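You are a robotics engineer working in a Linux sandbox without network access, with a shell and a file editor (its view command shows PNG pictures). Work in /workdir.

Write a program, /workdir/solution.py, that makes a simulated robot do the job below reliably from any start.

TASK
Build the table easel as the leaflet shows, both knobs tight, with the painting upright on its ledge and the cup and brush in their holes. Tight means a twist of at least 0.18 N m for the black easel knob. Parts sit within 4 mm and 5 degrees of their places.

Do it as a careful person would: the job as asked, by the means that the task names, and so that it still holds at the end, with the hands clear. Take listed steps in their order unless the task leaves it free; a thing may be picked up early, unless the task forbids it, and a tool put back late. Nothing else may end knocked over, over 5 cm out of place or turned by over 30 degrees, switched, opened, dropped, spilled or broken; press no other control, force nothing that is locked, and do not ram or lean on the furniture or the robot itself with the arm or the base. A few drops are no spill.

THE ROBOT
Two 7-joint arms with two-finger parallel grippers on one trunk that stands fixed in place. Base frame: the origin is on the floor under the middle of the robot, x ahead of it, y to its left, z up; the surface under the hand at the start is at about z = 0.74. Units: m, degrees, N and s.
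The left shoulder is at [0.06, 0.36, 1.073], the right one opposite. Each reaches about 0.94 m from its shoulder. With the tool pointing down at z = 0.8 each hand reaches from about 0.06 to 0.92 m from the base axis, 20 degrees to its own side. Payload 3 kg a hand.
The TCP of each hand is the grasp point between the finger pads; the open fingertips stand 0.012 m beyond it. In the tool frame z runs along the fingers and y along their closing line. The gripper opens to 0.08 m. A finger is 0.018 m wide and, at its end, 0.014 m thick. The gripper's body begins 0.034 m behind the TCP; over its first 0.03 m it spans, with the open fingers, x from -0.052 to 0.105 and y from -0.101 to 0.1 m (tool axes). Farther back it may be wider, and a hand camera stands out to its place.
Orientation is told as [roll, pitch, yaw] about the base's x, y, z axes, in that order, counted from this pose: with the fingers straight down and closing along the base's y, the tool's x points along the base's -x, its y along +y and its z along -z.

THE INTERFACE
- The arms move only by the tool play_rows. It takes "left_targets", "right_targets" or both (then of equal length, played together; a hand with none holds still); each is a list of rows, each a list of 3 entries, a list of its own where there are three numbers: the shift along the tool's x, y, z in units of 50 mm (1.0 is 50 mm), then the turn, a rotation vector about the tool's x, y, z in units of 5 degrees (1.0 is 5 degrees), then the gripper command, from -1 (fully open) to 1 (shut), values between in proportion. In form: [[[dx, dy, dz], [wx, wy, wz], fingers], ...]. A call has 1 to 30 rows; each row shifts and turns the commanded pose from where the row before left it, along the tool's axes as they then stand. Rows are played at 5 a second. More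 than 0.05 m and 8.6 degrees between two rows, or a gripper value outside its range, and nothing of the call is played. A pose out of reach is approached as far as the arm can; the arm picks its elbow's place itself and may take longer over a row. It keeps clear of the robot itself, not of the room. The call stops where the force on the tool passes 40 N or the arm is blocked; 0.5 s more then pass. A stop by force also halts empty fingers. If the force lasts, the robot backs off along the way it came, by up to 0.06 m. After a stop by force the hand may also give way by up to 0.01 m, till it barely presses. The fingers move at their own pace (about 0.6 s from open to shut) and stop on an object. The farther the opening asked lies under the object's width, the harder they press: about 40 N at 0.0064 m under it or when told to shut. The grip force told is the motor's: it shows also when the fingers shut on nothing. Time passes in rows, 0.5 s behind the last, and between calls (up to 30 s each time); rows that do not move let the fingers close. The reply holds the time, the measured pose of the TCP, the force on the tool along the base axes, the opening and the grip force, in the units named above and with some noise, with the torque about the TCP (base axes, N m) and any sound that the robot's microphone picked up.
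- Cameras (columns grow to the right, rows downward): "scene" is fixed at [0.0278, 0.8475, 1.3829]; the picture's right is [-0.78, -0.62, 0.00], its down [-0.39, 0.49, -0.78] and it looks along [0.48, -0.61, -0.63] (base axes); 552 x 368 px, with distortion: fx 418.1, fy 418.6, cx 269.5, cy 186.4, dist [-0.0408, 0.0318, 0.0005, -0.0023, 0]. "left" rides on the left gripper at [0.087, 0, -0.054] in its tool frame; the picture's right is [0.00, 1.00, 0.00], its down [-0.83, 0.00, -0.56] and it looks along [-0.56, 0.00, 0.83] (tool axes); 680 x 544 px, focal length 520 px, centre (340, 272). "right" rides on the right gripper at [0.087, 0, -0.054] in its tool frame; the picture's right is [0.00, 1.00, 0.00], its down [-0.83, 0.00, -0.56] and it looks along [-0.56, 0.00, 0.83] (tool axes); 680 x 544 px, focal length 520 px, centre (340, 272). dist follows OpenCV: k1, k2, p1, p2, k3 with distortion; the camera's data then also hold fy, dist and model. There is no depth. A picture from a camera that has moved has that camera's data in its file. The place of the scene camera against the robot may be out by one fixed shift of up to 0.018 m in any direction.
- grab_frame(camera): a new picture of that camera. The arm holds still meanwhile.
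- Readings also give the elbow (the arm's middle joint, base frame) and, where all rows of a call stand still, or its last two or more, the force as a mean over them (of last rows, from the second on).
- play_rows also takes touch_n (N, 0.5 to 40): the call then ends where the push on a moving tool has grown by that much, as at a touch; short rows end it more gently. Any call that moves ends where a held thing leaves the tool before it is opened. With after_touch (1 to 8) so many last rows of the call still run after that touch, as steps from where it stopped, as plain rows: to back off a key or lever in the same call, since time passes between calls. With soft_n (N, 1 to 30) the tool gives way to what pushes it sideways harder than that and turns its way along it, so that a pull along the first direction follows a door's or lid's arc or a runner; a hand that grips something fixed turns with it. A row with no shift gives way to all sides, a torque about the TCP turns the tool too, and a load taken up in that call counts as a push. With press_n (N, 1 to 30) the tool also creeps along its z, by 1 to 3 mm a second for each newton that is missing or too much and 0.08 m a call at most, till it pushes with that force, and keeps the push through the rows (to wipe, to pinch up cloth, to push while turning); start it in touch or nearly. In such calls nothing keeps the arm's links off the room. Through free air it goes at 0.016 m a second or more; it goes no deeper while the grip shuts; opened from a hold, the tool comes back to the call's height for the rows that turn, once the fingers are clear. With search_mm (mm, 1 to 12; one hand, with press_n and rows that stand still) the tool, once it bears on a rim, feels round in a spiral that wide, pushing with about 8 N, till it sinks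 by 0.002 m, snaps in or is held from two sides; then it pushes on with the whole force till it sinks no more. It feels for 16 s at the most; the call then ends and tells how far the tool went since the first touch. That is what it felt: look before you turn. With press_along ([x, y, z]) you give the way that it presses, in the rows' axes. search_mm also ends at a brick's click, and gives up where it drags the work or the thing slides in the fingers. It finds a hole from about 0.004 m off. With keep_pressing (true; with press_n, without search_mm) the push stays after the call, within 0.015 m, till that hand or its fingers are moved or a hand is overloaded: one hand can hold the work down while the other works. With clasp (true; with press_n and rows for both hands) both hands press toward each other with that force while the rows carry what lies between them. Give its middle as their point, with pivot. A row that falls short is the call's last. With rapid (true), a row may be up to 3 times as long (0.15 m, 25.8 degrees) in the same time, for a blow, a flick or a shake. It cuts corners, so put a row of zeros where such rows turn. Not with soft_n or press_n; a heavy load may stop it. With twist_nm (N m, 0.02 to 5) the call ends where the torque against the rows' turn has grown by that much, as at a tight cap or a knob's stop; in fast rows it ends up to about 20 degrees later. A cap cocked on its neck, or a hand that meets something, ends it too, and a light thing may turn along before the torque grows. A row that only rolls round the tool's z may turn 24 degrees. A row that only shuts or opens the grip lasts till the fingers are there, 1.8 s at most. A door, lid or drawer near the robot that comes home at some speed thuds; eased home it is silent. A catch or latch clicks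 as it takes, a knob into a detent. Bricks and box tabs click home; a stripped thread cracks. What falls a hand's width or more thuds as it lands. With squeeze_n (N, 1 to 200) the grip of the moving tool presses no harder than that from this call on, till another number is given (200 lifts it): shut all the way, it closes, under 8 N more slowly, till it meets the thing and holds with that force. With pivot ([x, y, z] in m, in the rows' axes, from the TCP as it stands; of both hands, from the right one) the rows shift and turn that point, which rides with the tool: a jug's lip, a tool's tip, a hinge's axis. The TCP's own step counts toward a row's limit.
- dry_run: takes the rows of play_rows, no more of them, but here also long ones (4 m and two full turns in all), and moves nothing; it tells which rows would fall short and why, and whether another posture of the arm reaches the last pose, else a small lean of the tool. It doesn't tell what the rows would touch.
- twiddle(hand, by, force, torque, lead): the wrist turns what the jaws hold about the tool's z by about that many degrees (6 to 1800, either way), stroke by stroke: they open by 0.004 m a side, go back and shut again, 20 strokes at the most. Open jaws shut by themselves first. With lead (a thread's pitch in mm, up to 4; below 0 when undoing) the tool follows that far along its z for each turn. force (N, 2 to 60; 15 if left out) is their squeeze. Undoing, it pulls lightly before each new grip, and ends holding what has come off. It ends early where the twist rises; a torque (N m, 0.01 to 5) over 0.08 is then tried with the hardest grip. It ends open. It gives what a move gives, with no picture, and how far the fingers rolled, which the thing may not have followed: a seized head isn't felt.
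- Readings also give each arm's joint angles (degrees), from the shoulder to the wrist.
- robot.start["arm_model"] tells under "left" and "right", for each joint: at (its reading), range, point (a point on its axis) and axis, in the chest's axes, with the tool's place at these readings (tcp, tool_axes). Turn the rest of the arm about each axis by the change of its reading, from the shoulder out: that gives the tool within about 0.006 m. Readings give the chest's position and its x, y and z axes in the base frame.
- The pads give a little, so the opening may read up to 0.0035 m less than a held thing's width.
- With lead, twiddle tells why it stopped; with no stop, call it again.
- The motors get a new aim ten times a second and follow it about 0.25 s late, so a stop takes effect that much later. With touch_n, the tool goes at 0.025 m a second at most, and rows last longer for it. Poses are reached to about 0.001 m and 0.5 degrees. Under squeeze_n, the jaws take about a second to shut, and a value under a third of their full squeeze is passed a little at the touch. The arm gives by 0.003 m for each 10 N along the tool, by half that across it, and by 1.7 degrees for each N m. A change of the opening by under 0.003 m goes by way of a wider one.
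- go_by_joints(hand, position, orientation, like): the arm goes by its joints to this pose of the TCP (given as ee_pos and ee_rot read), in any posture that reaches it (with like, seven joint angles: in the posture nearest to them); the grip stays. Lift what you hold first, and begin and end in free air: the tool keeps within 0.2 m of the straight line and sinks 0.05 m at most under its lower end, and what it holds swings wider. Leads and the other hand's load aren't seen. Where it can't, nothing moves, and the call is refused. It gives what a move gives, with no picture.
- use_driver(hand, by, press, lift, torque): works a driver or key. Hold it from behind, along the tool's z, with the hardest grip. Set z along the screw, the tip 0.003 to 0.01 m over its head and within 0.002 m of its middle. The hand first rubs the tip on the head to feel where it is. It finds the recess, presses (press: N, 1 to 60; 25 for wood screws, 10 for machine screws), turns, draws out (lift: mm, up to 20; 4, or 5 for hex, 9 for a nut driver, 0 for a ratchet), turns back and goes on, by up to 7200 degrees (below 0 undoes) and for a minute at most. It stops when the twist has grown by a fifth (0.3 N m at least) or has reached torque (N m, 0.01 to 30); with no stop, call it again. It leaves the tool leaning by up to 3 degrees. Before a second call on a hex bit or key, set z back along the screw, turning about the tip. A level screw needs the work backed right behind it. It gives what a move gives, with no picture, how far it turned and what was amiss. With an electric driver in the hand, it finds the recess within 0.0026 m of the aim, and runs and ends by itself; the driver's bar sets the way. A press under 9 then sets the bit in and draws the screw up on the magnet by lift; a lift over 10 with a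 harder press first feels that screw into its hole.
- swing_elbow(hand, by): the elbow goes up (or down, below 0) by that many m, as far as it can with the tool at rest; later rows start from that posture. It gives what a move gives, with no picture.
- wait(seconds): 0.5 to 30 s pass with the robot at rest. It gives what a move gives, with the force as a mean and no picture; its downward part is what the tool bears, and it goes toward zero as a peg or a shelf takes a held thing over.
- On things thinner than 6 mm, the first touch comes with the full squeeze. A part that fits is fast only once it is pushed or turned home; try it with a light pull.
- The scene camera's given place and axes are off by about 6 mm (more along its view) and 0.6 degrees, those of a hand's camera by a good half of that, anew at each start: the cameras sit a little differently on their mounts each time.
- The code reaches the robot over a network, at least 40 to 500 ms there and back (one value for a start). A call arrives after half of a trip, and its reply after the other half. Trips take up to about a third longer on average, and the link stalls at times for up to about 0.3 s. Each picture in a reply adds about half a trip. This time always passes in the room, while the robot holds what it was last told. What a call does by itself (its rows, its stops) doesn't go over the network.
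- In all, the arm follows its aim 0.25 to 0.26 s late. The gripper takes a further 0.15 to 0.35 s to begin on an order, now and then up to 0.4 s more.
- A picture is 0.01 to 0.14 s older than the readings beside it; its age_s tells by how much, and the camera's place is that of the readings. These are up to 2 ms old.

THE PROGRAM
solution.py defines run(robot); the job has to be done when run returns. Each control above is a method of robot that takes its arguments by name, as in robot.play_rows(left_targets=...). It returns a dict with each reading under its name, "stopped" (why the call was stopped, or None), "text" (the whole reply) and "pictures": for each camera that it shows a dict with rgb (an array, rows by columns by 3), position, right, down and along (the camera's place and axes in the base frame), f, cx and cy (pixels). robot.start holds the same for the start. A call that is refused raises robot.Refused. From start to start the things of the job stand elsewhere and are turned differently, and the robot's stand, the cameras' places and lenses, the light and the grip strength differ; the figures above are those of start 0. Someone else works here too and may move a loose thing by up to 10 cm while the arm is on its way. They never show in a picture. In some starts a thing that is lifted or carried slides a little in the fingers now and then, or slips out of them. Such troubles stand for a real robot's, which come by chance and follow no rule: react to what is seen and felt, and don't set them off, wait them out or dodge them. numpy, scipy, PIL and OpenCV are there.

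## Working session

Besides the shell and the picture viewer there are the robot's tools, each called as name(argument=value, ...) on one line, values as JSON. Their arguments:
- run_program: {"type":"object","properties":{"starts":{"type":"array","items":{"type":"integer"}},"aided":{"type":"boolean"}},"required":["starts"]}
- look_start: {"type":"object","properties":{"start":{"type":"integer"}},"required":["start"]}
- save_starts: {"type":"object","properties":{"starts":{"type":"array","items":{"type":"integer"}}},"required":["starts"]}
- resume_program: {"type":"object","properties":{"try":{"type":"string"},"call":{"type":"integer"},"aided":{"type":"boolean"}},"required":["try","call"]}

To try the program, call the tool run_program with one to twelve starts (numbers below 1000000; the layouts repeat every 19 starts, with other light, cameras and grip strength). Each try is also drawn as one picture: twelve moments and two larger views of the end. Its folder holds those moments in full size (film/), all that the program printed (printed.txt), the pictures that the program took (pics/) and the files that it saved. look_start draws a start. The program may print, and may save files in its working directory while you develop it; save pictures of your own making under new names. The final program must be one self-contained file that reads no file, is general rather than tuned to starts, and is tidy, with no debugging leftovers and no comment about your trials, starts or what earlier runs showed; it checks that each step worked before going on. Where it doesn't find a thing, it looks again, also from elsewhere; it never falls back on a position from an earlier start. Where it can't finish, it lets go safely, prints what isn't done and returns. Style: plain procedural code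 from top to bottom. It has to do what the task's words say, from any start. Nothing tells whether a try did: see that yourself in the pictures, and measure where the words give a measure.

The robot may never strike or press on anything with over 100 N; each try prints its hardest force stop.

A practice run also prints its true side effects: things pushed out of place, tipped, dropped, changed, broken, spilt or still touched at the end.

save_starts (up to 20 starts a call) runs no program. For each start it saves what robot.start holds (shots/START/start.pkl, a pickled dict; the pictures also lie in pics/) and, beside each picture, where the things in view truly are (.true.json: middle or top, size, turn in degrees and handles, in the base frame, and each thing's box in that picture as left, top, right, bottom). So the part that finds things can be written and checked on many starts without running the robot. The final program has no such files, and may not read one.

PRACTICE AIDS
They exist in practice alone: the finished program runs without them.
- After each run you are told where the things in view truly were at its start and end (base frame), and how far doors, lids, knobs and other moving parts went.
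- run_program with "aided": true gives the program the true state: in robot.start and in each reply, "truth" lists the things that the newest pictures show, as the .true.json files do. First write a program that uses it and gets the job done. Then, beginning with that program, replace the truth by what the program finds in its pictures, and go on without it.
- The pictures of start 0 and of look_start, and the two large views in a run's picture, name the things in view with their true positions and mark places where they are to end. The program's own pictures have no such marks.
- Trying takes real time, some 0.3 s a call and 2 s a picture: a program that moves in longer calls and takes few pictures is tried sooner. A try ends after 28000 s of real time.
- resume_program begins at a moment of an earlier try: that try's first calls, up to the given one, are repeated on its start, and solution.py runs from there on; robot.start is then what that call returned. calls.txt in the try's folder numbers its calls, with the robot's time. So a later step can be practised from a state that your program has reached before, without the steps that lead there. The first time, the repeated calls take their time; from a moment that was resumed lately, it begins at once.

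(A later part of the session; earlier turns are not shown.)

```bash
cd /workdir && cat src/60_plan.py src/70_see.py
```

```text
# ---------------------------------------------------------------- choosing how to hold a part

def grips(points, width, tilts, closing=Y, approach=-Z, cost=0.0):
    """Ways to hold a part: tool poses in its frame, tilted about the closing line, with the camera on either side."""
    found = []
    for point, tilt, side in itertools.product(points, tilts, (1, -1)):
        along = turn(closing, tilt) @ approach
        axes = np.column_stack([np.cross(side * closing, along), side * closing, along])
        found.append({"tool": frame_mm(*point, axes), "width": width * MM, "cost": cost})
    return found


def both_ways(*tilts):
    return sorted({sign * tilt for tilt in tilts for sign in (1, -1)})


GRIPS = {
    "upright": [grip for closing, width in ((Y, 24), (X, 20)) for sign in (1, -1) for z, tilts in ((178, (35, 42, 50, 60)), (105, (90,)))
                for out in (0, 4, 8) for grip in grips([z * Z + sign * out * np.cross(closing, Z)], width, sign * np.array(tilts), closing, cost=out / 16)],
    "brace": grips([(0, 14, 24), (0, 20, 19), (0, 26, 17)], 10, both_ways(0, 10, 20, 27, 34, 41, 48, 55, 62), X)
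    + grips([(0, 33, 17)], 10, [-24, -29, -34], X, cost=0.2) + grips([(0, 40, 16.5)], 10, [-17, -21, -25], X, cost=0.6)
    + grips([(0, 46, 16)], 10, [-11, -15], X, cost=1.5),
    "peg": grips([(8.5, 0, -12), (9.5, 0, -15)], 14, both_ways(0, 10, 15, 20, 25, 35), approach=-X)
    + grips([(11, 0, -17), (12, 0, -20)], 14, both_ways(20, 25, 35, 45, 55), approach=-X, cost=0.5),
    "ledge": grips([(0, -43, 26.5)], 6, [0], cost=1.5) + grips([(x, -12.5, 18) for x in both_ways(0, 6, 12, 18)], 67, both_ways(0, 15, 25, 32)),
    "slat": grips([(x, 0, z) for x in both_ways(0, 5, 10, 15) for z in (33, 39)], 6, both_ways(0, 12, 20, 26, 32))
    + [grip for sign in (1, -1) for grip in grips([(sign * x, 0, 36) for x in (50, 57, 64, 71)], 6, sign * np.array([13, 20, 28, 36]), cost=1.0)],
    "rail": grips([(x, 0, 15) for x in both_ways(0, 20)], 28, both_ways(0, 15)) + grips([(0, 0, 18)], 28, [0], cost=1.0),
    "knob": grips([(0, 0, 15)], 27, [0]) + grips([(0, 0, 18)], 27, [0], cost=0.7) + grips([(0, 0, 17)], 27, both_ways(20, 35, 50), cost=1.0),
    "painting": grips([(0, 0, 136)], 4, both_ways(0, 15, 30)),
    "brush": grips([(0, 0, 124)], 8, both_ways(0, 12)) + grips([(0, 0, 100)], 8, both_ways(45, 55), cost=0.5),
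    "cup": grips([(0, 0, z) for z in (27, 32)], 40, both_ways(0, 10, 20, 30, 40)),
}
SPINS = {"slat": 2, "rail": 2, "peg": 48, "knob": 24, "brush": 24, "cup": 24}


def usable_grips(kind):
    """The grips at which the part itself leaves the palm free."""
    skin = SHAPES[kind]["skin"]
    return [grip for grip in GRIPS[kind] if min(depth_in(piece, apply(inverse(grip["tool"]), skin)).min() for piece in PALM) > 3 * MM]


def tilt_cost(poses):
    tilt = np.degrees(np.arccos(np.clip(-poses[..., 2, 2], -1, 1)))
    return np.where(tilt < 80, (tilt / 50) ** 2, np.inf)


def room_cost(room):
    return np.where(room > 0.5 * MM, 3 * (1 - np.minimum(room, 0.012) / 0.012) ** 2, np.inf)


def stations(kind, pose, choices, bodies, out, gapes, length=0.04, drop=0.0):
    """For each hand and grip, the cheapest way to hold a part that is at a pose and to leave along out.

    Gives rows of (cost, tool pose, opening, height above the pose at which the hand has to stop).
    """
    count = SPINS.get(kind, 1)
    spins = np.array([pose @ frame(rotation=turn(Z, 360 * k / count)) for k in range(count)])
    levels = np.r_[np.arange(0, drop + MM, 0.006), np.arange(drop + 0.02, length + 0.021, 0.03)]
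    stops = np.count_nonzero(levels < drop + MM)
    best = {hand: [(np.inf, None, 0, 0)] * len(choices) for hand in HANDS}
    owners, tools, costs = [], [], []
    for index, grip in enumerate(choices):
        poses = spins @ grip["tool"]
        poses = poses[np.isfinite(tilt_cost(poses))]
        if len(poses):
            path = np.repeat(poses[:, None], len(levels), 1)
            path[..., :3, 3] += levels[:, None] * out
            flat = path.reshape(-1, 4, 4)
            widths = [min(grip["width"] + gape, 0.08) for gape in gapes]
            palm = room_cost(palm_room(flat, bodies))
            cost = np.array([palm + room_cost(4 * finger_room(flat, width, bodies, 0.003)) + 0.4 * k for k, width in enumerate(widths)])
            cost = np.maximum.accumulate(cost.reshape(len(widths), len(poses), -1)[..., ::-1], axis=2)[..., ::-1][..., :stops]
            cost = cost + tilt_cost(poses)[:, None] + 60 * levels[:stops] + (levels[:stops] > 0)
            for k in np.nonzero(np.isfinite(cost.min((0, 2))))[0]:
                gape, stop = np.unravel_index(cost[:, k].argmin(), cost[:, k].shape)
                owners.append((index, poses[k], widths[gape], levels[stop]))
                tools.append(path[k, [stop, -1]])
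                costs.append(cost[gape, k, stop])
    for hand in HANDS if owners else ():
        total = costs + room_cost(arm_room(hand, np.vstack(tools), bodies).reshape(-1, 2).min(1))
        for cost, (index, *how) in zip(total, owners):
            if cost < best[hand][index][0]:
                best[hand][index] = (cost, *how)
    return best


def levelled(pose):
    """A part's attitude with its most nearly vertical axis set straight."""
    axis = pose[:3, np.abs(pose[2, :3]).argmax()]
    return align(axis * np.sign(axis[2]), Z) @ pose[:3, :3]


def ground_heights(name):
    """A map of the heights on which a part could rest; endless where it may not."""
    heights = np.where(state["top"] > 0, state["table"], np.inf)
    base = state["poses"]["base"]
    for kind, pose in parts_now([name]):
        for piece in SHAPES[kind]["solids"]:
            corners = apply(pose, piece["corners"])
            covered = outline_mask(to_cells(corners), heights.shape) > 0
            heights[covered] = np.maximum(heights[covered], corners[:, 2].max() if kind == "base" or "tray" in kind else np.inf)
    for x, y, radius in HOLES:
        heights[outline_mask(to_cells(apply(base, np.column_stack([circle(radius, 12) + (x, y), np.zeros(12)]) * MM)), heights.shape) > 0] -= 0.01
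    return heights


def resting_spots(name):
    """Poses in which a part can be set down for a new grip: on the base, on a tray or on the table."""
    model, attitude = SHAPES[kind_of(name)], levelled(state["poses"][name])
    foot = frame(-attitude @ model["middle"] * (1, 1, 0) - (model["corners"] @ attitude[2]).min() * Z, attitude)
    axes = pivot_of(kind_of(name), foot)[:3, :3]
    skin = apply(foot, model["skin"]) @ axes
    sole = skin[skin[:, 2] < 0.5 * MM]
    half = np.maximum(np.abs(sole[:, :2]).max(0), 3 * MM)
    span = [np.linspace(-reach, reach, int(reach / 0.002) + 2) for reach in np.abs(skin[:, :2]).max(0) + 0.008]
    patch = np.array(list(itertools.product(*span, [0])))
    quarters = [(patch[:, :2] * signs > 0.4 * half).all(1) & (np.abs(patch[:, :2]) <= half + 2 * MM).all(1)
                for signs in itertools.product((-1, 1), repeat=2)]
    grid = np.array([(x, y, 0) for x in np.arange(0.32, 0.78, 0.02) for y in np.arange(-0.35, 0.65, 0.02)])
    heights, bodies = ground_heights(name), bodies_of(parts_now([name]))
    yaws = [0] if SPINS.get(kind_of(name), 1) > 2 and abs(attitude[2, 2]) > 0.9 else range(0, 360, 30)
    levels = []
    for yaw in yaws:
        cells = np.round(to_cells(grid[:, None] + patch @ (turn(Z, yaw) @ axes).T)).astype(int)
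        under = heights[cells[..., 1], cells[..., 0]]
        touching = under >= under.max(1, keepdims=True) - 0.5 * MM
        steady = np.all([touching[:, quarter].any(1) for quarter in quarters], axis=0) if half[0] > 0.09 else touching.all(1)
        levels.append(np.where(steady, under.max(1), np.inf))
    levels = np.array(levels).T
    merit = distances(bodies, grid + (state["table"] + 0.13) * Z, 0.12) + 0.04 * np.isfinite(levels).mean(1)
    merit -= 0.2 * np.linalg.norm(grid[:, :2] - (0.45, state["poses"]["base"][1, 3] - 0.05), axis=1)
    chosen, spots = [], []
    for index in np.argsort(-merit):
        if len(spots) < 60 and np.isfinite(levels[index]).any() and all(np.linalg.norm(grid[index] - grid[k]) > 0.07 for k in chosen):
            chosen.append(index)
            spots += [frame(grid[index] + level * Z, turn(Z, yaw)) @ foot for yaw, level in zip(yaws, levels[index]) if np.isfinite(level)]
    return spots


def plan(names, goal):
    """Chooses which of the parts to take, with which hand and grip, and whether to set it down once on the way."""
    kind, place = kind_of(goal), PLACES[goal]
    choices, base = usable_grips(kind), state["poses"]["base"]
    extra = np.array([grip["cost"] for grip in choices])
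    scores = lambda found: {hand: np.array([row[0] for row in found[hand]]) + extra for hand in HANDS}
    everything = bodies_of(parts_now())
    ends = stations(kind, base @ place["pose"], choices, everything, -base[:3, :3] @ place["way"], [0.012, 0.007], place["entry"] + 0.02 * (kind == "ledge"), place["drop"])
    end_costs = scores(ends)
    if kind == "knob":
        for hand in HANDS:
            end_costs[hand][[grip["tool"][2, 2] > -0.99 for grip in choices]] = np.inf
    options, starts = [], {}
    DBG["ends"], DBG["starts"], DBG["choices"] = ends, starts, choices  #DBG
    for name in names:
        starts[name] = stations(kind, state["poses"][name], choices, bodies_of(parts_now([name])), Z, [0.024, 0.012])
        for hand in HANDS:
            total = scores(starts[name])[hand] + end_costs[hand] - extra
            index = total.argmin()
            options.append((total[index], name, hand, choices[index], starts[name][hand][index], ends[hand][index], None))
    if min(option[0] for option in options) > RELAY_COST + 1 and kind not in ("peg", "brush", "painting"):
        for name in names:
            start_costs = scores(starts[name])
            standing = tilt_cost(frame(rotation=levelled(state["poses"][name])) @ np.array([grip["tool"] for grip in choices]))
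            shortlist = sorted({index for costs in (start_costs, end_costs) for hand in HANDS
                                for index in np.argsort(costs[hand] + standing)[:6] if np.isfinite(costs[hand][index])})
            for spot in resting_spots(name) if shortlist else []:
                middle = stations(kind, spot, [choices[index] for index in shortlist], bodies_of(parts_now([name])), Z, [0.024])
                there = {hand: np.array([row[0] for row in middle[hand]]) for hand in HANDS}
                onward = min((there[hand] + end_costs[hand][shortlist]).min() for hand in HANDS)
                for hand in HANDS:
                    total = start_costs[hand][shortlist] + there[hand]
                    k = total.argmin()
                    options.append((RELAY_COST + total[k] + onward, name, hand, choices[shortlist[k]], starts[name][hand][shortlist[k]], middle[hand][k], spot))
    return min(options, key=lambda option: option[0])


RELAY_COST = 2.0


# ---------------------------------------------------------------- measuring close up

def easel_names():
    return [name for name in state["poses"] if name == "base" or name in PLACES]


def parts_named(names):
    return [(kind_of(name), state["poses"][name]) for name in names]


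def information(view, parts, others, pivot):
    """How sharply a view would tell the six small moves of some parts about a pivot."""
    points, tangents = visible_edges(view, parts, others)
    _, _, gain, weight = edge_courses(view, points, tangents)
    rates = twist_rates(points, gain, pivot)
    return rates.T @ (rates * weight[:, None]) * min(1.0, 100 / max(weight.sum(), 1)) ** 0.5 / 4


def viewpoints(hand, target, mate, ranges, tilts):
    """Clear tool poses from which a hand's camera looks at a point, as (cost, pose), one for each place of the camera."""
    places = list(itertools.product(ranges, range(0, 360, 24), tilts))
    poses = np.array([eye_pose(hand, target, *place, roll) for place in places for roll in (0, 50, -50, 110, -110, 180)])
    fixed, skin = bodies_of(parts_now()), np.vstack([PALM_SKIN[::4], finger_points(opening(hand))[::5]])
    room = np.min([distances(fixed, carried(poses, skin), 0.04).min(1) - 0.01, distances(mate, carried(poses, skin), 0.06).min(1) - 0.03,
                   arm_room(hand, poses, fixed + mate, 0.03)], axis=0)
    cost = np.where(room > 0.012, tilt_cost(poses) + 30 * (0.03 - room), np.inf).reshape(len(places), -1)
    return [(row.min(), poses[6 * k + row.argmin()]) for k, row in enumerate(cost) if np.isfinite(row.min())]


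def survey_point(hand, spots, told_by, known, rates, enough, most):
    """Takes pictures from the most telling of the spots, until the doubt about what rates measure is small enough."""
    mate = arm_bodies(other(hand))
    spots = [(cost, spot, told_by(blank_view(hand, spot, opening(hand), mate))) for cost, spot in spots]
    doubt = lambda told: np.sqrt(np.einsum("ij,jk,ik->i", rates, np.linalg.inv(told), rates).max())
    views = []
    while spots and len(views) < most and (not views or doubt(known) > enough):
        effort = [1 + 0.12 * cost + 0.4 * gap(spot, tool(hand))[0] + gap(spot, tool(hand))[1] / 800 for cost, spot, _ in spots]
        volume = [np.linalg.det(known + told) ** -0.1 * doubt(known + told) ** 0.5 for _, _, told in spots]
        _, spot, told = spots.pop(np.argmin(np.multiply(effort, volume)))
        if route(hand, spot)[1] > 0.005:
            travel(hand, spot)
            views.append(look(hand))
            known = known + told
            print("    view", views[-1]["id"], len(spots), "doubt %.2f" % (doubt(known) / MM))  #DBG
    if not views:
        raise RuntimeError(f"the {hand} hand finds no place to look from")
    return views


def corner_rates(corners, pivot, way):
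    """How points move across a way with the six small moves about a pivot; along the way counts for less."""
    return np.vstack([twist_rates(corners, np.tile(axis * (1 - 0.6 * abs(axis @ way)), (len(corners), 1)), pivot) for axis in align(Z, -way).T])


def look_at(hand, name):
    """Takes close pictures of a lying part and refines its pose; tells how well it matched."""
    kind, pose = kind_of(name), state["poses"][name]
    pivot, others, spread = pivot_of(kind, pose), parts_now([name]), spread_of([3, 3, 2], 3)
    size = np.ptp(SHAPES[kind]["corners"], axis=0).max()
    spots = viewpoints(hand, pivot[:3, 3], arm_bodies(other(hand)), (0.2 + 0.4 * size, 0.38), (20, 40))
    views = survey_point(hand, spots, lambda view: information(view, [(kind, pose)], others, pivot), np.diag(spread ** -2),
                         corner_rates(apply(pose, SHAPES[kind]["corners"]), pivot, -Z), 0.0, 2)
    state["poses"][name], quality = refined(kind, pose, views, spread, others)
    print("    look_at", name, "%.2f" % quality, p6(inverse(pivot) @ state["poses"][name] @ inverse(pose) @ pivot))  #DBG
    note_fit(views)  #DBG
    return quality


def lead_points(kind, pose, way):
    """The corners of a part that go in first."""
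    corners = apply(pose, SHAPES[kind]["corners"])
    return corners[corners @ way > (corners @ way).max() - 3 * MM]


def easel_views(hand, name, pose, way, enough, mate=()):
    """Pictures that show a part against the easel; each camera's place is set right by the easel."""
    part, easel, rest = [(kind_of(name), pose)], parts_named(set(easel_names()) - {name}), parts_now(easel_names() + [name])
    lead = lead_points(*part[0], way)
    pivot = frame(lead.mean(0))

    def told_by(view):
        of_part = information(view, part, easel + rest, pivot)
        of_easel = information(view, easel, part + rest, pivot) + np.diag(spread_of(1.5, 0.4) ** -2)
        return of_part - of_part @ np.linalg.solve(of_part + of_easel, of_part)

    spots = viewpoints(hand, pivot[:3, 3], arm_bodies(other(hand)) + list(mate), (0.24, 0.32, 0.43), (30, 48, 62, 74))
    views = survey_point(hand, spots, told_by, np.diag(spread_of(3, 2) ** -2), corner_rates(lead, pivot, way), enough, 3)
    anchor(views, pivot, name)
    return views


def anchor(views, pivot, name):
    """Follows the easel if it has been shifted, then sets each view's camera right by it."""
    names = [known for known in easel_names() if known != name]
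    rest, middle = parts_now(names), frame(apply(state["poses"]["base"], SHAPES["base"]["middle"]))
    move, quality, _ = fit(parts_named(names), views, middle, spread_of([3, 3, 0.01], [0.01, 0.01, 1.5]), rest)
    state["poses"].update({known: move @ state["poses"][known] for known in names})
    for view in views:
        slip, share, _ = fit(parts_named(names), [view], pivot, spread_of(1.5, 0.4), rest)
        view["given"] = inverse(slip) @ view["given"]
        print("    anchor", view["id"], "%.2f %.2f" % (quality, share), p6(inverse(middle) @ move @ middle)[[0, 1, 5]], p6(inverse(pivot) @ slip @ pivot))  #DBG
    return quality


def refit(name, views, spread):
    """Refines the pose of a part of the easel; tells how well it matched."""
    pose = state["poses"][name]
    move, quality, _ = fit([(kind_of(name), pose)], views, pose, spread, parts_now([name]))
    state["poses"][name] = move @ pose
    print("    refit", name, "%.2f" % quality, p6(inverse(state["poses"]["base"] @ PLACES[name]["pose"]) @ move @ pose))  #DBG
    return quality


def measure_load(hand, goal, home):
    """Measures with the other hand's camera how the part sits in this one, and how its guides stand."""
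    name, grip = state["held"][hand]
    pose, way = tool(hand) @ grip, state["poses"]["base"][:3, :3] @ PLACES[goal]["way"]
    views = easel_views(other(hand), name, pose, way, 0.3 * MM, arm_bodies(hand, home))
    for guide in PLACES[goal]["on"]:
        refit(guide, views, spread_of([0.5, 0.5, 0.3], [0.5, 0.5, 1.5]))
    move, quality, doubt = fit([(kind_of(name), pose)], views, tool(hand), spread_of([3, 1.5, 3], [1, 3, 1.5]), parts_now([name]))
    state["held"][hand] = name, inverse(tool(hand)) @ move @ pose
    print("    load", name, "%.2f" % quality, p6(inverse(tool(hand)) @ move @ tool(hand)), np.r_[doubt[:3] / MM, np.degrees(doubt[3:])])  #DBG
    note_fit(views)  #DBG
    return quality
```

```bash
cd /workdir && cat src/80_work.py src/90_run.py dev/x_a.py dev/dbg.py dev/build.py dev/env.py; ls src
```

```text
# ---------------------------------------------------------------- handling the parts

def pick(hand, name, grip, station):
    _, at, width, _ = station
    set_grip(hand, width)
    travel(hand, shifted(at, 0.04 * Z))
    settle(hand, shifted(at, 0.04 * Z), MM)
    stopped = nudge(hand, -0.034 * Z, 0.004, touch_n=5) or feel(hand, at[:3, 3] - tool(hand)[:3, 3], 4)
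    set_grip(hand, 0)
    print("    pick", name, stopped, "width %.1f" % (opening(hand) / MM), p6(inverse(at) @ tool(hand)))  #DBG
    held = inverse(tool(hand)) @ state["poses"].pop(name)
    state["held"][hand] = name, shifted(held, -Y * (held @ grip["tool"])[1, 3])
    nudge(hand, 0.04 * Z, 0.008)


def release(hand, name, width, out):
    """Lets go of the part, which is known by this name from now on, and draws back."""
    state["poses"][name] = tool(hand) @ state["held"].pop(hand)[1]
    set_grip(hand, width)
    nudge(hand, out, 0.01)


def put_down(hand, spot, station):
    name, grip = state["held"][hand]
    at = spot @ inverse(grip)
    travel(hand, shifted(at, 0.02 * Z))
    settle(hand, shifted(at, 0.02 * Z), MM)
    nudge(hand, -0.014 * Z, 0.004, touch_n=3) or feel(hand, -0.012 * Z, 2, 0.6 * MM)
    print("    put_down", name, p6(inverse(at) @ tool(hand)))  #DBG
    release(hand, name, station[2], 0.05 * Z)


def nearest_spin(name, pose, now):
    """Of the poses that are the same for a symmetric part, the one nearest to another."""
    count = SPINS.get(kind_of(name), 1)
    angle = yaw_of(pose[:3, :3].T @ now[:3, 0])
    return pose @ frame(rotation=turn(Z, angle if count > 2 else 180 * round(angle / 180) * (count - 1)))


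def gate_of(goal):
    """The pose at which a part enters its place, as the uprights that guide it stand, and the way in."""
    place, base = PLACES[goal], state["poses"]["base"]
    gate = shifted(place["pose"], -place["way"] * place["entry"])
    moves = [state["poses"][guide] @ inverse(PLACES[guide]["pose"]) for guide in place["on"]] or [base]
    if len(moves) == 1:
        return moves[0] @ gate, moves[0][:3, :3] @ place["way"]
    ends = [apply(move, gate[:3, 3] + side * 85 * MM * X) for move, side in zip(moves, (-1, 1))]
    return frame(np.mean(ends, axis=0), turn(Z, yaw_of(ends[1] - ends[0]))), -Z


def load_pose(hand):
    return tool(hand) @ state["held"][hand][1]


def hold_at(hand, pose, within=0.5 * MM):
    """Brings the part in a hand to a pose close by."""
    name, grip = state["held"][hand]
    settle(hand, nearest_spin(name, pose, load_pose(hand)) @ inverse(grip), within)


def bring(hand, goal, station):
    """Carries the part to just before its place and measures how it sits in the hand."""
    grip, (gate, way) = state["held"][hand][1], gate_of(goal)
    gate = nearest_spin(goal, gate, station[1] @ grip) @ inverse(grip)
    travel(hand, shifted(gate, -way * (0.012 + 0.019 * (kind_of(goal) == "ledge"))))
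    measure_load(hand, goal, shifted(gate, way * (PLACES[goal]["entry"] - station[3])))


HOPS = np.array([(0, 0), (0, 0), (0.8, 0), (-0.8, 0), (0, 0.8), (0, -0.8)]) * MM


def enter(hand, goal):
    """Feels the part into its place, with small hops where it lands on the rim; tells whether it went in."""
    gate, way = gate_of(goal)
    across = state["poses"]["base"][:3, :3] @ align(-Z, PLACES[goal]["way"])[:, :2]
    for hop in HOPS:
        hold_at(hand, shifted(gate, across @ hop - way * 2.5 * MM))
        feel(hand, way * 7 * MM, 2.5)
        status("hop %s" % (hop / MM), hand)  #DBG
        if (load_pose(hand)[:3, 3] - gate[:3, 3]) @ way > 2.5 * MM:
            return True
        nudge(hand, -way * 3 * MM, 2 * MM)
    return False


def slide_home(hand, goal, short):
    """Slides the entered part on, to its place or to short of it; returns how far it still has to go."""
    gate, way = gate_of(goal)
    left = lambda: PLACES[goal]["entry"] - (load_pose(hand)[:3, 3] - gate[:3, 3]) @ way
    if left() > short + 5 * MM:
        nudge(hand, way * (left() - short - 4 * MM), 2.5 * MM, touch_n=5)
        status("slide", hand)  #DBG
    feel(hand, way * (left() - short + 3 * MM * (short == 0)), 4)
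    status("home", hand)  #DBG
    return left()


def fit_part(hand, goal, station):
    bring(hand, goal, station)
    checkpoint("brought " + goal, hand=hand, station=station)  #DBG
    if not enter(hand, goal):
        raise RuntimeError("the " + kind_of(goal) + " does not go in")
    slide_home(hand, goal, station[3])
    way = gate_of(goal)[1]
    release(hand, goal, station[2], -way * (PLACES[goal]["entry"] - station[3] + 0.03))
    state["poses"][goal] = shifted(state["poses"][goal], way * station[3])
    views = easel_views(other(hand), goal, state["poses"][goal], way, 0.8 * MM)
    refit(goal, views, spread_of(1.5, 1.5))
    note_fit(views)  #DBG


# ---------------------------------------------------------------- the job

KIT = ["base", "small_tray", "long_tray", "leaflet", "ledge", "rail", "upright 1", "upright 2", "slat 1", "slat 2", "slat 3",
       "painting", "brace 1", "brace 2", "peg 1", "peg 2", "brush", "cup", "knob 1", "knob 2"]
SURVEY = {"left": [(0.42, 0.20), (0.70, 0.22), (0.68, 0.55), (0.42, 0.58)], "right": [(0.42, -0.05), (0.70, -0.05), (0.70, -0.36), (0.42, -0.38)]}


def calibrate(views):
    """Fits the cameras' mounts, and the base, to pictures of the base."""
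    for _ in range(2):
        base = state["poses"]["base"]
        move, _, _ = fit([("base", base)], views, pivot_of("base", base), spread_of([3, 3, 0.01], [0.05, 0.05, 1]),
                         parts_now(["base"]), calibrate=True, search=False)
        state["poses"]["base"] = move @ base
    print("    mounts", *[p6(state["mount"][hand]) for hand in HANDS], p6(state["poses"]["base"]))  #DBG


def survey():
    views = []
    for hand in HANDS:
        nudge(hand, Z * (1.2 - tool(hand)[2, 3]), 0.045)
    move("right", posed((0.42, -0.45, 1.2)))
    for hand, side in zip(HANDS, (1, -1)):
        for x, y in SURVEY[hand]:
            move(hand, eye_pose(hand, np.array([x, y, state["table"]]), 0.58, yaw_of((x - 0.06, y - side * 0.36)) - side * 160, 0))
            views.append(look(hand))
    state["top"] = table_top(views)
    for name in KIT:
        boxed = kind_of(name) in ("slat", "painting", "brace", "peg", "brush")
        pose, value = search(name, views, apply(state["poses"]["small_tray"], SHAPES["small_tray"]["corners"]) if boxed else None)
        state["poses"][name] = pose
        print("   ", name, "%.2f" % value, p6(pose)) if value < 0.5 else 0  #DBG
        if name == "base":
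            calibrate(views)
    for hand in HANDS[::-1]:
        park(other(hand))
        spots = viewpoints(hand, apply(state["poses"]["base"], SHAPES["base"]["middle"]), arm_bodies(other(hand)), (0.3,), (15, 45))
        seen = [view["tool"] for view in views if view["hand"] == hand]
        for _ in range(4):
            _, spot = max(spots, key=lambda spot: min(gap(spot[1], pose)[1] for pose in seen) - 25 * spot[0])
            travel(hand, spot)
            seen.append(spot)
            views.append(look(hand))
    calibrate(views)
    for name in KIT[1:]:
        kind = kind_of(name)
        state["poses"][name], _ = refined(kind, state["poses"][name], views, spread_of(2, [*RESTS[kind][0]["loose"], 1.5]), parts_now([name]))
    print(*["%s %s" % (name, p6(pose)) for name, pose in state["poses"].items()], sep="\n", file=open("survey.txt", "w"))  #DBG


def fetch(goal):
    """Takes up a part for a place, in a grip that suits the place; returns the hand and its station there."""
    kind = kind_of(goal)
    for _ in range(3):
        _, name, hand, *_ = plan([name for name in state["poses"] if kind_of(name) == kind and name not in PLACES], goal)
        park(other(hand))
        look_at(hand, name)
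        cost, name, hand, grip, start, end, spot = plan([name], goal)
        print("  plan %.1f" % cost, name, hand, p6(grip["tool"]), "relay" if spot is not None else "", "drop %.0f" % (end[3] / MM))  #DBG
        park(other(hand))
        pick(hand, name, grip, start)
        if spot is None:
            return hand, end
        put_down(hand, spot, end)
        checkpoint("relay " + goal)  #DBG
def steps(goals):
    for goal in goals:
        for attempt in range(3):
            try:
                hand,station=fetch(goal); fit_part(hand,goal,station); checkpoint('done '+goal); break
            except RuntimeError as e:
                print('TROUBLE',e,DBG['n'])
                if 'slipped' not in str(e): return
                hand=list(state['held'])[0]; near=load_pose(hand)[:3,3]*(1,1,0)+Z*0.75; name,_=state['held'].pop(hand)
                set_grip(hand,0.08); nudge(hand,Z*0.1); vs=[]
                for c,spot in sorted(viewpoints(hand,near,arm_bodies(other(hand)),(0.5,),(20,)),key=lambda s:s[0])[:9:3]:
                    travel(hand,spot); vs.append(look(hand))
                state['poses'][name],val=search(name,vs); print('refound',val,p6(state['poses'][name]))
                if val<0.4: return
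def run(robot):
    start_up(robot)
    survey(); checkpoint('survey')
    steps(list(PLACES)[:6])
import pickle
np.set_printoptions(precision=2,suppress=True,linewidth=200)
def load(f):
    r=pickle.load(open(f,'rb')); h=[k for k in r['pictures'] if k!='scene'][0]
    return view_from(r['pictures'][h],h,r.get('opening',0.08))
def use_start(i):
    import types
    d=pickle.load(open('/workdir/shots/%d/start.pkl'%(i%19),'rb'))
    start_up(types.SimpleNamespace(start=d))
    return d
def draw(view,parts,others=(),z=2,crop=False,pad=25,size=None,fingers=False):
    im=view['rgb'][...,::-1].astype(np.uint8)
    px=project(view,visible_edges(view,parts,others)[0])[0] if parts else np.zeros((0,2))
    x0=y0=0
    if crop and len(px):
        c=(px.min(0)+px.max(0))/2; s=int((px.max(0)-px.min(0)).max()+2*pad); s=min(s,680)
        x0,y0=int(c[0]-s/2),int(c[1]-s/2)
        im=cv2.warpAffine(im,np.float32([[1,0,-x0],[0,1,-y0]]),(s,s)); z=(size or 480)/s
    im=cv2.resize(im,None,fx=z,fy=z,interpolation=cv2.INTER_CUBIC)
    for p in px: cv2.circle(im,tuple(int(round(v*16)) for v in ((p-(x0,y0)+0.5)*z-0.5)),14,(255,255,0),-1,cv2.LINE_AA,4)
    if fingers:
        for pose,pieces,g in view['screens'][:2]+view['screens'][4:]:
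            for pc in pieces:
                for a,b in pc['edges']:
                    q=(project(view,apply(pose,[a,b]))[0]-(x0,y0)+0.5)*z
                    cv2.line(im,tuple(q[0].astype(int).tolist()),tuple(q[1].astype(int).tolist()),(255,0,255),1)
    if crop: im=cv2.resize(im,(size or 480,size or 480))
    return np.ascontiguousarray(im[::-1,::-1])
def sheet(ims,cols,out):
    ims=list(ims)
    while len(ims)%cols: ims.append(ims[0]*0)
    cv2.imwrite(out,np.vstack([np.hstack(ims[i:i+cols]) for i in range(0,len(ims),cols)]))
def p6(T):
    return np.r_[T[:3,3]*1000,Rotation.from_matrix(T[:3,:3]).as_euler('xyz',degrees=True)]
DBG={'n':0,'v':0}
def note_call(name,arguments,reply):
    DBG['n']+=1
    r=state['read']
    with open('log.txt','a') as f:
        a={k:(len(v) if k.endswith('targets') else v) for k,v in arguments.items()}
        f.write('%d %s %s -> %s\n'%(DBG['n'],name,a,reply.get('stopped')))
        for h in HANDS:
            if h+'_targets' in arguments or arguments.get('hand')==h:
                f.write('    %s %s F%s T%s w%.1f g%.0f q%s\n'%(h,np.array(r[h+'_ee_pos'])*1000,r[h+'_ee_rot'],r[h+'_wrist_force'],r[h+'_wrist_torque'],r[h+'_grip_width']*1000,r[h+'_gripper_force'],r[h+'_joint angles']) if 0 else '    %s %s %s F%s T%s w%.1f g%.0f q%s\n'%(h,np.array(r[h+'_ee_pos'])*1000,r[h+'_ee_rot'],r[h+'_wrist_force'],r[h+'_wrist_torque'],r[h+'_grip_width']*1000,r[h+'_gripper_force'],r[h+'_joint angles']))
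    with open('texts.txt','a') as f: f.write('## %d\n%s\n'%(DBG['n'],reply.get('text')))
def keep_view(view):
    DBG['v']+=1; view['id']=DBG['v']
    d={k:v for k,v in view.items() if k not in('rgb','tone')}; d['rgb']=view['rgb'].astype(np.uint8); d['bracket']=state['bracket']; d['mount']=dict(state['mount']); d['call']=DBG['n']
    d['poses']=dict(state['poses']); d['held']=dict(state['held']); d['read']={k:v for k,v in state['read'].items() if k not in ('pictures','text','arm_model','truth')}
    pickle.dump(d,open('v%03d.pkl'%DBG['v'],'wb'))
def loadv(f,mount=False):
    d=pickle.load(open(f,'rb')); d['rgb']=d['rgb'].astype(np.float32); d['tone']=cv2.GaussianBlur(np.sqrt(d['rgb']+10),(0,0),0.7); state['bracket']=d['bracket']
    if mount: state['mount']=dict(d['mount'])
    d.setdefault('size',(680,544)); d.setdefault('screens',[(d['tool']@p,FINGER,1.5*MM) for p in finger_poses(d['opening'])])
    return d
def truth_of(i):
    import json
    th={}
    for c in ['scene','left','right']:
        for t in json.load(open(f'/workdir/shots/{i%19}/pics/000_{c}.true.json'))['things']: th[(t['name'],tuple(t['centre']))]=t
    names={'easel base':'base','easel upright':'upright','easel brace':'brace','red ledge peg':'peg','easel ledge':'ledge','easel slat':'slat','easel top rail':'rail','flower painting':'painting','teal dipper':'cup','purple brush':'brush','black easel knob':'knob'}
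    return [(names[t['name']],np.array(t['centre']),t['yaw'],t['tilt']) for t in th.values()]
def note_fit(views):
    for v in views:
        im=draw(v,parts_now(),z=1.5); cv2.imwrite('f%03d.jpg'%v['id'],im)
        pickle.dump({'given':v['given'],'poses':dict(state['poses']),'held':dict(state['held']),'parts':parts_now()},open('f%03d.pkl'%v['id'],'wb'))
def checkpoint(label,**extra):
    d={k:v for k,v in state.items() if k not in('robot',)}; d['read']={k:v for k,v in d['read'].items() if k!='pictures'}
    pickle.dump((d,DBG['n'],DBG['v'],extra),open('c%04d.pkl'%DBG['n'],'wb')); import time
    print('== call %d %s t=%.0f cpu=%.0f'%(DBG['n'],label,state['read']['clock'],time.process_time()))
def restore(robot,f):
    d,DBG['n'],DBG['v'],extra=pickle.load(open(f,'rb')); state.update(d); state['robot']=robot
    return extra
def status(tag,hand):
    r=state['read']; rel=inverse(state['poses']['base'])
    print('   ',tag,'tool',p6(rel@tool(hand)),'load',p6(rel@tool(hand)@state['held'][hand][1]) if hand in state['held'] else '','F',rel[:3,:3]@r[hand+'_wrist_force'],'T',rel[:3,:3]@r[hand+'_wrist_torque'],'w%.1f'%(opening(hand)/MM),(r.get('stopped') or '')[-100:][:30],[l for l in r['text'].split('\n') if 'sound' in l or 'hear' in l or 'search' in l])
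import sys,glob,re
def text(extra=None,final=False):
    s=''.join(open(f).read() for f in sorted(glob.glob('/workdir/src/*.py')))
    if final: s=''.join(l for l in s.splitlines(True) if '#DBG' not in l)
    if extra: s+='\n\n'+''.join(open(e).read()+'\n' for e in extra)
    return s
if __name__=='__main__':
    a=sys.argv[1:]
    if a==['final']: open('/workdir/solution.py','w').write(text(final=True))
    else: open('/workdir/solution.py','w').write(text(['/workdir/dev/dbg.py']+a))
import sys,re,glob,time; sys.path.insert(0,'/workdir/dev')
import build
exec(compile(build.text(['/workdir/dev/dbg.py']),'/workdir/dev/all_dump.py','exec'))
open('/workdir/dev/all_dump.py','w').write(build.text(['/workdir/dev/dbg.py']))
10_geometry.py
15_hand.py
20_kit.py
30_fit.py
32_colour.py
35_room.py
40_motion.py
50_find.py
60_plan.py
70_see.py
80_work.py
90_run.py
```

View /workdir/start0/pics/000_scene.png

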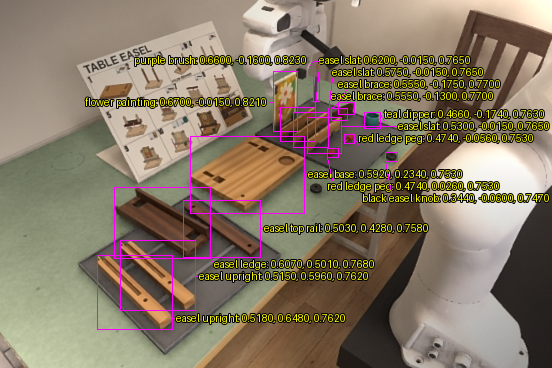

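```bash
cd /workdir && cat runs/017_start5/printed.txt; tail -30 runs/017_start5/log.txt; cat dev/t_q.py; cat runs/017_start8/printed.txt
```

```text
    mounts [ 0.21 -0.31  8.78  0.15  0.23  0.07] [-2.28 -1.04 -2.81 -0.15 -0.11 -0.02] [532.96 145.03 737.72   0.     0.02  24.58]
    mounts [-0.77 -2.7   8.42 -0.04  0.33  0.05] [-1.92 -4.19 -3.4  -0.4  -0.11 -0.08] [533.17 144.83 737.73   0.07   0.07  24.67]
== call 39 survey t=111 cpu=18
    view 17 53 doubt 0.56
    view 18 52 doubt 0.19
    look_at upright 1 0.93 [-0.05 -0.65  0.28  0.07  0.3   0.06]
  plan 2.7 upright 1 left [  8.   0. 178. 180.  60.   0.]  drop 0
    pick upright 1 False width 23.8 [ 0.33 -0.22  0.12  0.06  0.04  0.07]
    view 19 31 doubt 1.07
TROUBLE the right hand did not arrive: out of reach 54
38 play_rows {'left_targets': 23} -> None
    left [519.5 105.4 957.9] [12.5, 24.1, -19.8] F[0.1, -0.1, -0.1] T[-0.01, 0.02, 0.01] w79.9 g0 q[15.6, 19.6, 17.6, 108.0, -12.6, 80.1, 16.3]
39 grab_frame {'camera': 'left'} -> None
40 play_rows {'left_targets': 15} -> None
    left [452.5 629.5 926.2] [-29.7, 4.9, 15.5] F[-0.3, 0.3, -0.6] T[0.01, 0.01, 0.01] w79.9 g0 q[-21.7, 10.5, -21.3, 128.0, 30.8, 65.0, -45.3]
41 grab_frame {'camera': 'left'} -> None
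42 play_rows {'left_targets': 12} -> None
    left [577.6 457.4 925.7] [29.8, 5.1, 56.6] F[-0.7, 0.2, -1.1] T[-0.01, 0.0, 0.02] w79.9 g0 q[8.9, 22.4, -15.8, 109.7, -9.7, 75.0, 52.8]
43 grab_frame {'camera': 'left'} -> None
44 play_rows {'left_targets': 1} -> None
    left [577.6 457.5 925.7] [29.7, 5.2, 56.6] F[-0.4, -0.4, -0.3] T[0.0, -0.02, 0.0] w35.6 g0 q[8.9, 22.4, -15.8, 109.7, -9.6, 74.9, 52.8]
45 play_rows {'left_targets': 11} -> None
    left [606.2 563.5 807.4] [-0.1, 30.2, 4.6] F[-0.2, -0.4, -0.3] T[-0.01, 0.03, 0.0] w35.6 g0 q[-11.3, 44.1, -8.5, 91.6, -1.2, 74.1, -13.6]
46 play_rows {'left_targets': 1} -> None
    left [605.2 562.7 809.1] [0.0, 30.1, 4.6] F[-0.3, 0.0, -0.7] T[-0.01, 0.02, -0.01] w35.6 g0 q[-11.2, 43.7, -8.5, 91.9, -1.3, 74.0, -13.5]
47 play_rows {'left_targets': 9, 'touch_n': 5} -> None
    left [603.8 563.5 775. ] [-0.1, 30.2, 4.7] F[0.3, 0.1, 0.9] T[0.0, 0.02, 0.01] w35.6 g0 q[-11.6, 47.4, -8.2, 91.2, -1.0, 71.2, -13.5]
48 play_rows {'left_targets': 9, 'touch_n': 4} -> None
    left [604.3 562.5 769. ] [0.0, 30.2, 4.7] F[-0.3, 0.4, -0.3] T[0.0, -0.02, 0.0] w35.6 g0 q[-11.5, 48.0, -8.1, 91.0, -0.9, 70.7, -13.3]
49 play_rows {'left_targets': 1} -> None
    left [604.3 562.5 769.1] [0.0, 30.1, 4.7] F[-0.5, -0.5, -0.6] T[-0.01, 0.0, 0.01] w23.8 g38 q[-11.5, 48.0, -8.1, 91.0, -0.9, 70.7, -13.3]
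50 play_rows {'left_targets': 6} -> None
    left [605.  562.3 810. ] [0.0, 30.1, 4.6] F[-0.5, -0.3, -0.5] T[0.01, -0.07, 0.03] w23.8 g38 q[-11.2, 43.5, -8.4, 92.2, -1.3, 73.9, -13.5]
51 play_rows {'left_targets': 28} -> None
    left [455.  134.3 953.5] [-0.3, -60.3, -155.3] F[-0.6, 0.0, -1.4] T[-0.01, -0.02, 0.02] w23.8 g38 q[-13.5, 24.5, 30.5, 114.1, 25.6, 92.6, -145.9]
52 play_rows {'right_targets': 25} -> None
    right [442.9   9.6 868.9] [43.7, -11.9, 31.7] F[0.7, -0.3, -0.4] T[0.04, 0.0, 0.0] w80.0 g0 q[10.3, 19.2, 25.7, 132.6, 67.6, 38.3, -60.6]
53 grab_frame {'camera': 'right'} -> None
54 play_rows {'right_targets': 23} -> None
    right [329.8 161.  867. ] [-44.0, -11.6, 16.3] F[-0.3, -0.1, -0.8] T[0.01, 0.0, -0.01] w80.0 g0 q[47.2, 46.3, 32.8, 89.0, -49.0, 94.6, 83.9]
from env import *
use_start(2)
thr=float(sys.argv[1])
for run in sys.argv[2:]:
    n=0
    for l in open('../runs/%s/log.txt'%run):
        if l[0]!=' ': n=l.split()[0]; continue
        m=re.match(r'\s+(\w+) \[(.*?)\] (\[.*?\]) .* q(\[.*\])',l); h=m[1]
        T=frame(np.array(m[2].split(),float)/1000,Rotation.from_euler('xyz',eval(m[3]),degrees=True).as_matrix()@DOWN); q=np.array(eval(m[4]))
        pts,sp,a=postures(h,T[None]); el=arm_chain(h,q[None])[0][0][3]
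        if np.abs(a[0]-q).max()>thr: print(n,h[0],(T[:3,3]*1000).round(),eval(m[3]),q.round(),a[0].round(),sp.round(),'elbow',(el*100).round(),(pts[0,3]*100).round())
    mounts [ 0.41  0.41 -0.33  0.12 -0.13  0.05] [ 0.3  -1.63  4.86  0.11  0.05 -0.09] [488.41 205.47 739.95   0.01   0.03   5.25]
    leaflet 0.48 [761.6  238.13 741.9   -0.18  -0.04 -90.75]
    mounts [ 0.71 -0.78 -0.52  0.04 -0.22  0.02] [-0.82 -0.47  5.01  0.21  0.08 -0.02] [488.47 206.03 739.95  -0.21   0.09   5.22]
== call 40 survey t=109 cpu=17
    view 17 54 doubt 0.60
    view 18 53 doubt 0.20
    look_at upright 2 1.00 [ 1.11 -0.07 -1.76 -0.81 -0.22 -0.04]
  plan 2.2 upright 2 left [  4.   0. 178. 180.  50.   0.]  drop 0
    pick upright 2 False width 24.0 [-0.6   1.01 -0.8  -0.12 -0.06  0.09]
    view 19 21 doubt 0.91
    view 20 20 doubt 0.43
    view 21 19 doubt 0.28
    anchor 19 0.84 0.83 [-1.09 -0.24 -0.03] [ 0.65 -0.58 -1.    0.03  0.01 -0.03]
    anchor 20 0.84 0.92 [-1.09 -0.24 -0.03] [ 1.24  0.52 -0.08 -0.06  0.04  0.07]
    anchor 21 0.84 0.98 [-1.09 -0.24 -0.03] [ 0.28  0.   -0.32  0.14  0.13  0.03]
    load upright 2 0.98 [-1.31  0.56 -0.01 -0.48 -0.34 -0.45] [0.12 0.09 0.09 0.17 0.05 0.15]
== call 57 brought upright left t=160 cpu=20
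    hop [0. 0.] tool [-79.03  23.65 203.21 179.84  50.01  -0.83] load [-85.14  22.55  26.08  -0.05   0.29  -0.13] F [-1.01 -0.11  0.4 ] T [-0.05  0.04  0.05] w24.0 by as much as was asked; the c []
    hop [0. 0.] tool [-79.37  23.28 203.91 179.73  49.21  -0.44] load [-82.99  21.9   26.71  -0.13  -0.51   0.34] F [ 0.14 -0.72  0.2 ] T [ 0.04 -0.   -0.04] w24.0 by as much as was asked; the c []
    hop [0.8 0. ] tool [-78.73  21.41 204.   179.84  49.51  -0.63] load [-83.29  20.27  26.82  -0.06  -0.21   0.07] F [ 0.54  0.36 -1.1 ] T [-0.01 -0.02  0.01] w24.0 by as much as was asked; the c []
    hop [-0.8  0. ] tool [ -80.71   22.9   204.01 -179.86   50.21   -0.43] load [-87.42  22.38  26.89   0.14   0.49   0.04] F [-0.31 -0.07 -0.  ] T [-0.   -0.02  0.02] w24.0 by as much as was asked; the c []
    hop [0.  0.8] tool [ -80.11   23.95  204.11 -179.46   49.81   -0.13] load [-85.58  24.22  26.95   0.39   0.08   0.04] F [ 0.15 -0.51 -0.3 ] T [-0.01  0.02  0.02] w24.0 by as much as was asked; the c []
    hop [ 0.  -0.8] tool [-79.38  22.07 204.01 179.84  49.51  -0.63] load [-83.93  20.93  26.82  -0.06  -0.21   0.07] F [ 0.65 -0.56 -0.7 ] T [0.   0.01 0.01] w24.0 by as much as was asked; the c []
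TROUBLE the upright does not go in 89
```

```bash
cd /workdir && grep -l search_mm runs/*/log.txt; for f in $(grep -l search_mm runs/*/log.txt); do echo $f; grep -A1 search_mm $f | cut -c1-400 | head -12; done; grep -h -i "search\|spiral" runs/*/texts.txt | cut -c1-400 | head -20; sed -n '/## 58/,/## 62/p' runs/017_start8/texts.txt | head -60; sed -n '/## 54/,$p' runs/017_start5/texts.txt
```

```text
## 58
clock: 162.1
left_ee_pos: [0.4056, 0.2228, 0.9455]
left_ee_rot: [0.4, -50.0, -175.9]
left_wrist_force: [0.4, -0.4, -0.6]
left_wrist_torque: [0.03, 0.01, 0.02]
left_grip_width: 0.024
left_gripper_force: 33.9
left_joint angles: [-8.8, 11.2, 23.1, 126.8, 11.2, 90.6, -164.7]
left_elbow: [0.1975, 0.3487, 1.3666]
right_ee_pos: [0.2785, 0.1642, 0.9619]
right_ee_rot: [0.1, -13.8, 23.9]
right_wrist_force: [0.6, 0.0, -0.4]
right_wrist_torque: [-0.03, 0.0, 0.02]
right_grip_width: 0.08
right_gripper_force: 0.0
right_joint angles: [10.8, 15.5, 59.0, 127.3, -36.8, 40.1, 71.5]
right_elbow: [0.1675, -0.2657, 1.3658]
left joints allow a turn about the tool's z of: [40.0, -280.0]
chest position: [0.0002, 0.0001, 1.0729]
chest axes: [[1.0, 0.0, -0.0001], [0.0, 1.0, 0.0], [0.0001, 0.0, 1.0]]
## 59
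clock: 163.0
left_ee_pos: [0.4056, 0.2228, 0.9455]
left_ee_rot: [0.4, -50.0, -175.8]
left_wrist_force: [1.0, -0.6, -0.5]
left_wrist_torque: [-0.03, 0.01, -0.03]
left_grip_width: 0.024
left_gripper_force: 33.5
left_joint angles: [-8.8, 11.2, 23.1, 126.8, 11.2, 90.6, -164.7]
left_elbow: [0.1975, 0.3487, 1.3666]
right_ee_pos: [0.2784, 0.1642, 0.962]
right_ee_rot: [0.1, -13.8, 23.9]
right_wrist_force: [-0.8, -0.2, -0.2]
right_wrist_torque: [-0.02, 0.05, -0.01]
right_grip_width: 0.08
right_gripper_force: 0.1
right_joint angles: [10.8, 15.5, 59.0, 127.3, -36.8, 40.1, 71.5]
right_elbow: [0.1675, -0.2657, 1.3658]
left joints allow a turn about the tool's z of: [40.0, -280.0]
chest position: [0.0001, 0.0001, 1.0729]
chest axes: [[1.0, 0.0, 0.0], [0.0, 1.0, 0.0], [0.0, 0.0, 1.0]]
## 60
clock: 164.0
left_ee_pos: [0.4063, 0.2219, 0.9455]
left_ee_rot: [0.4, -50.0, -175.9]
left_wrist_force: [-0.4, 0.9, 0.0]
left_wrist_torque: [-0.01, 0.01, -0.02]
left_grip_width: 0.024
left_gripper_force: 33.6
left_joint angles: [-8.7, 11.3, 23.1, 126.7, 11.2, 90.6, -164.6]
left_elbow: [0.2002, 0.3491, 1.3666]
right_ee_pos: [0.2784, 0.1642, 0.962]
right_ee_rot: [0.1, -13.8, 23.9]
right_wrist_force: [-0.9, 0.8, 1.4]
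right_wrist_torque: [0.01, 0.0, 0.03]
right_grip_width: 0.08
right_gripper_force: 0.0
right_joint angles: [10.8, 15.5, 59.0, 127.3, -36.8, 40.1, 71.5]
right_elbow: [0.1675, -0.2657, 1.3658]
## 54
clock: 160.8
left_ee_pos: [0.4551, 0.1348, 0.9534]
left_ee_rot: [-0.4, -60.3, -155.1]
left_wrist_force: [-0.3, 0.7, -0.8]
left_wrist_torque: [-0.01, 0.0, 0.01]
left_grip_width: 0.0238
left_gripper_force: 37.9
left_joint angles: [-13.6, 24.4, 30.4, 114.2, 25.6, 92.5, -145.9]
left_elbow: [0.2596, 0.3642, 1.3308]
right_ee_pos: [0.3298, 0.161, 0.867]
right_ee_rot: [-44.0, -11.6, 16.3]
right_wrist_force: [-0.3, -0.1, -0.8]
right_wrist_torque: [0.01, 0.0, -0.01]
right_grip_width: 0.08
right_gripper_force: 0.0
right_joint angles: [47.2, 46.3, 32.8, 89.0, -49.0, 94.6, 83.9]
right_elbow: [0.2165, -0.1261, 1.2432]
right hand out of reach, approached as far as the arm can: row 21 (row 21: the arm would meet the other arm; short by 0.021 m and 0.0 degrees)
right joints allow a turn about the tool's z of: [0.0, -300.0]
chest position: [0.0001, 0.0001, 1.0731]
chest axes: [[1.0, 0.0, 0.0], [0.0, 1.0, -0.0001], [0.0, 0.0001, 1.0]]
```

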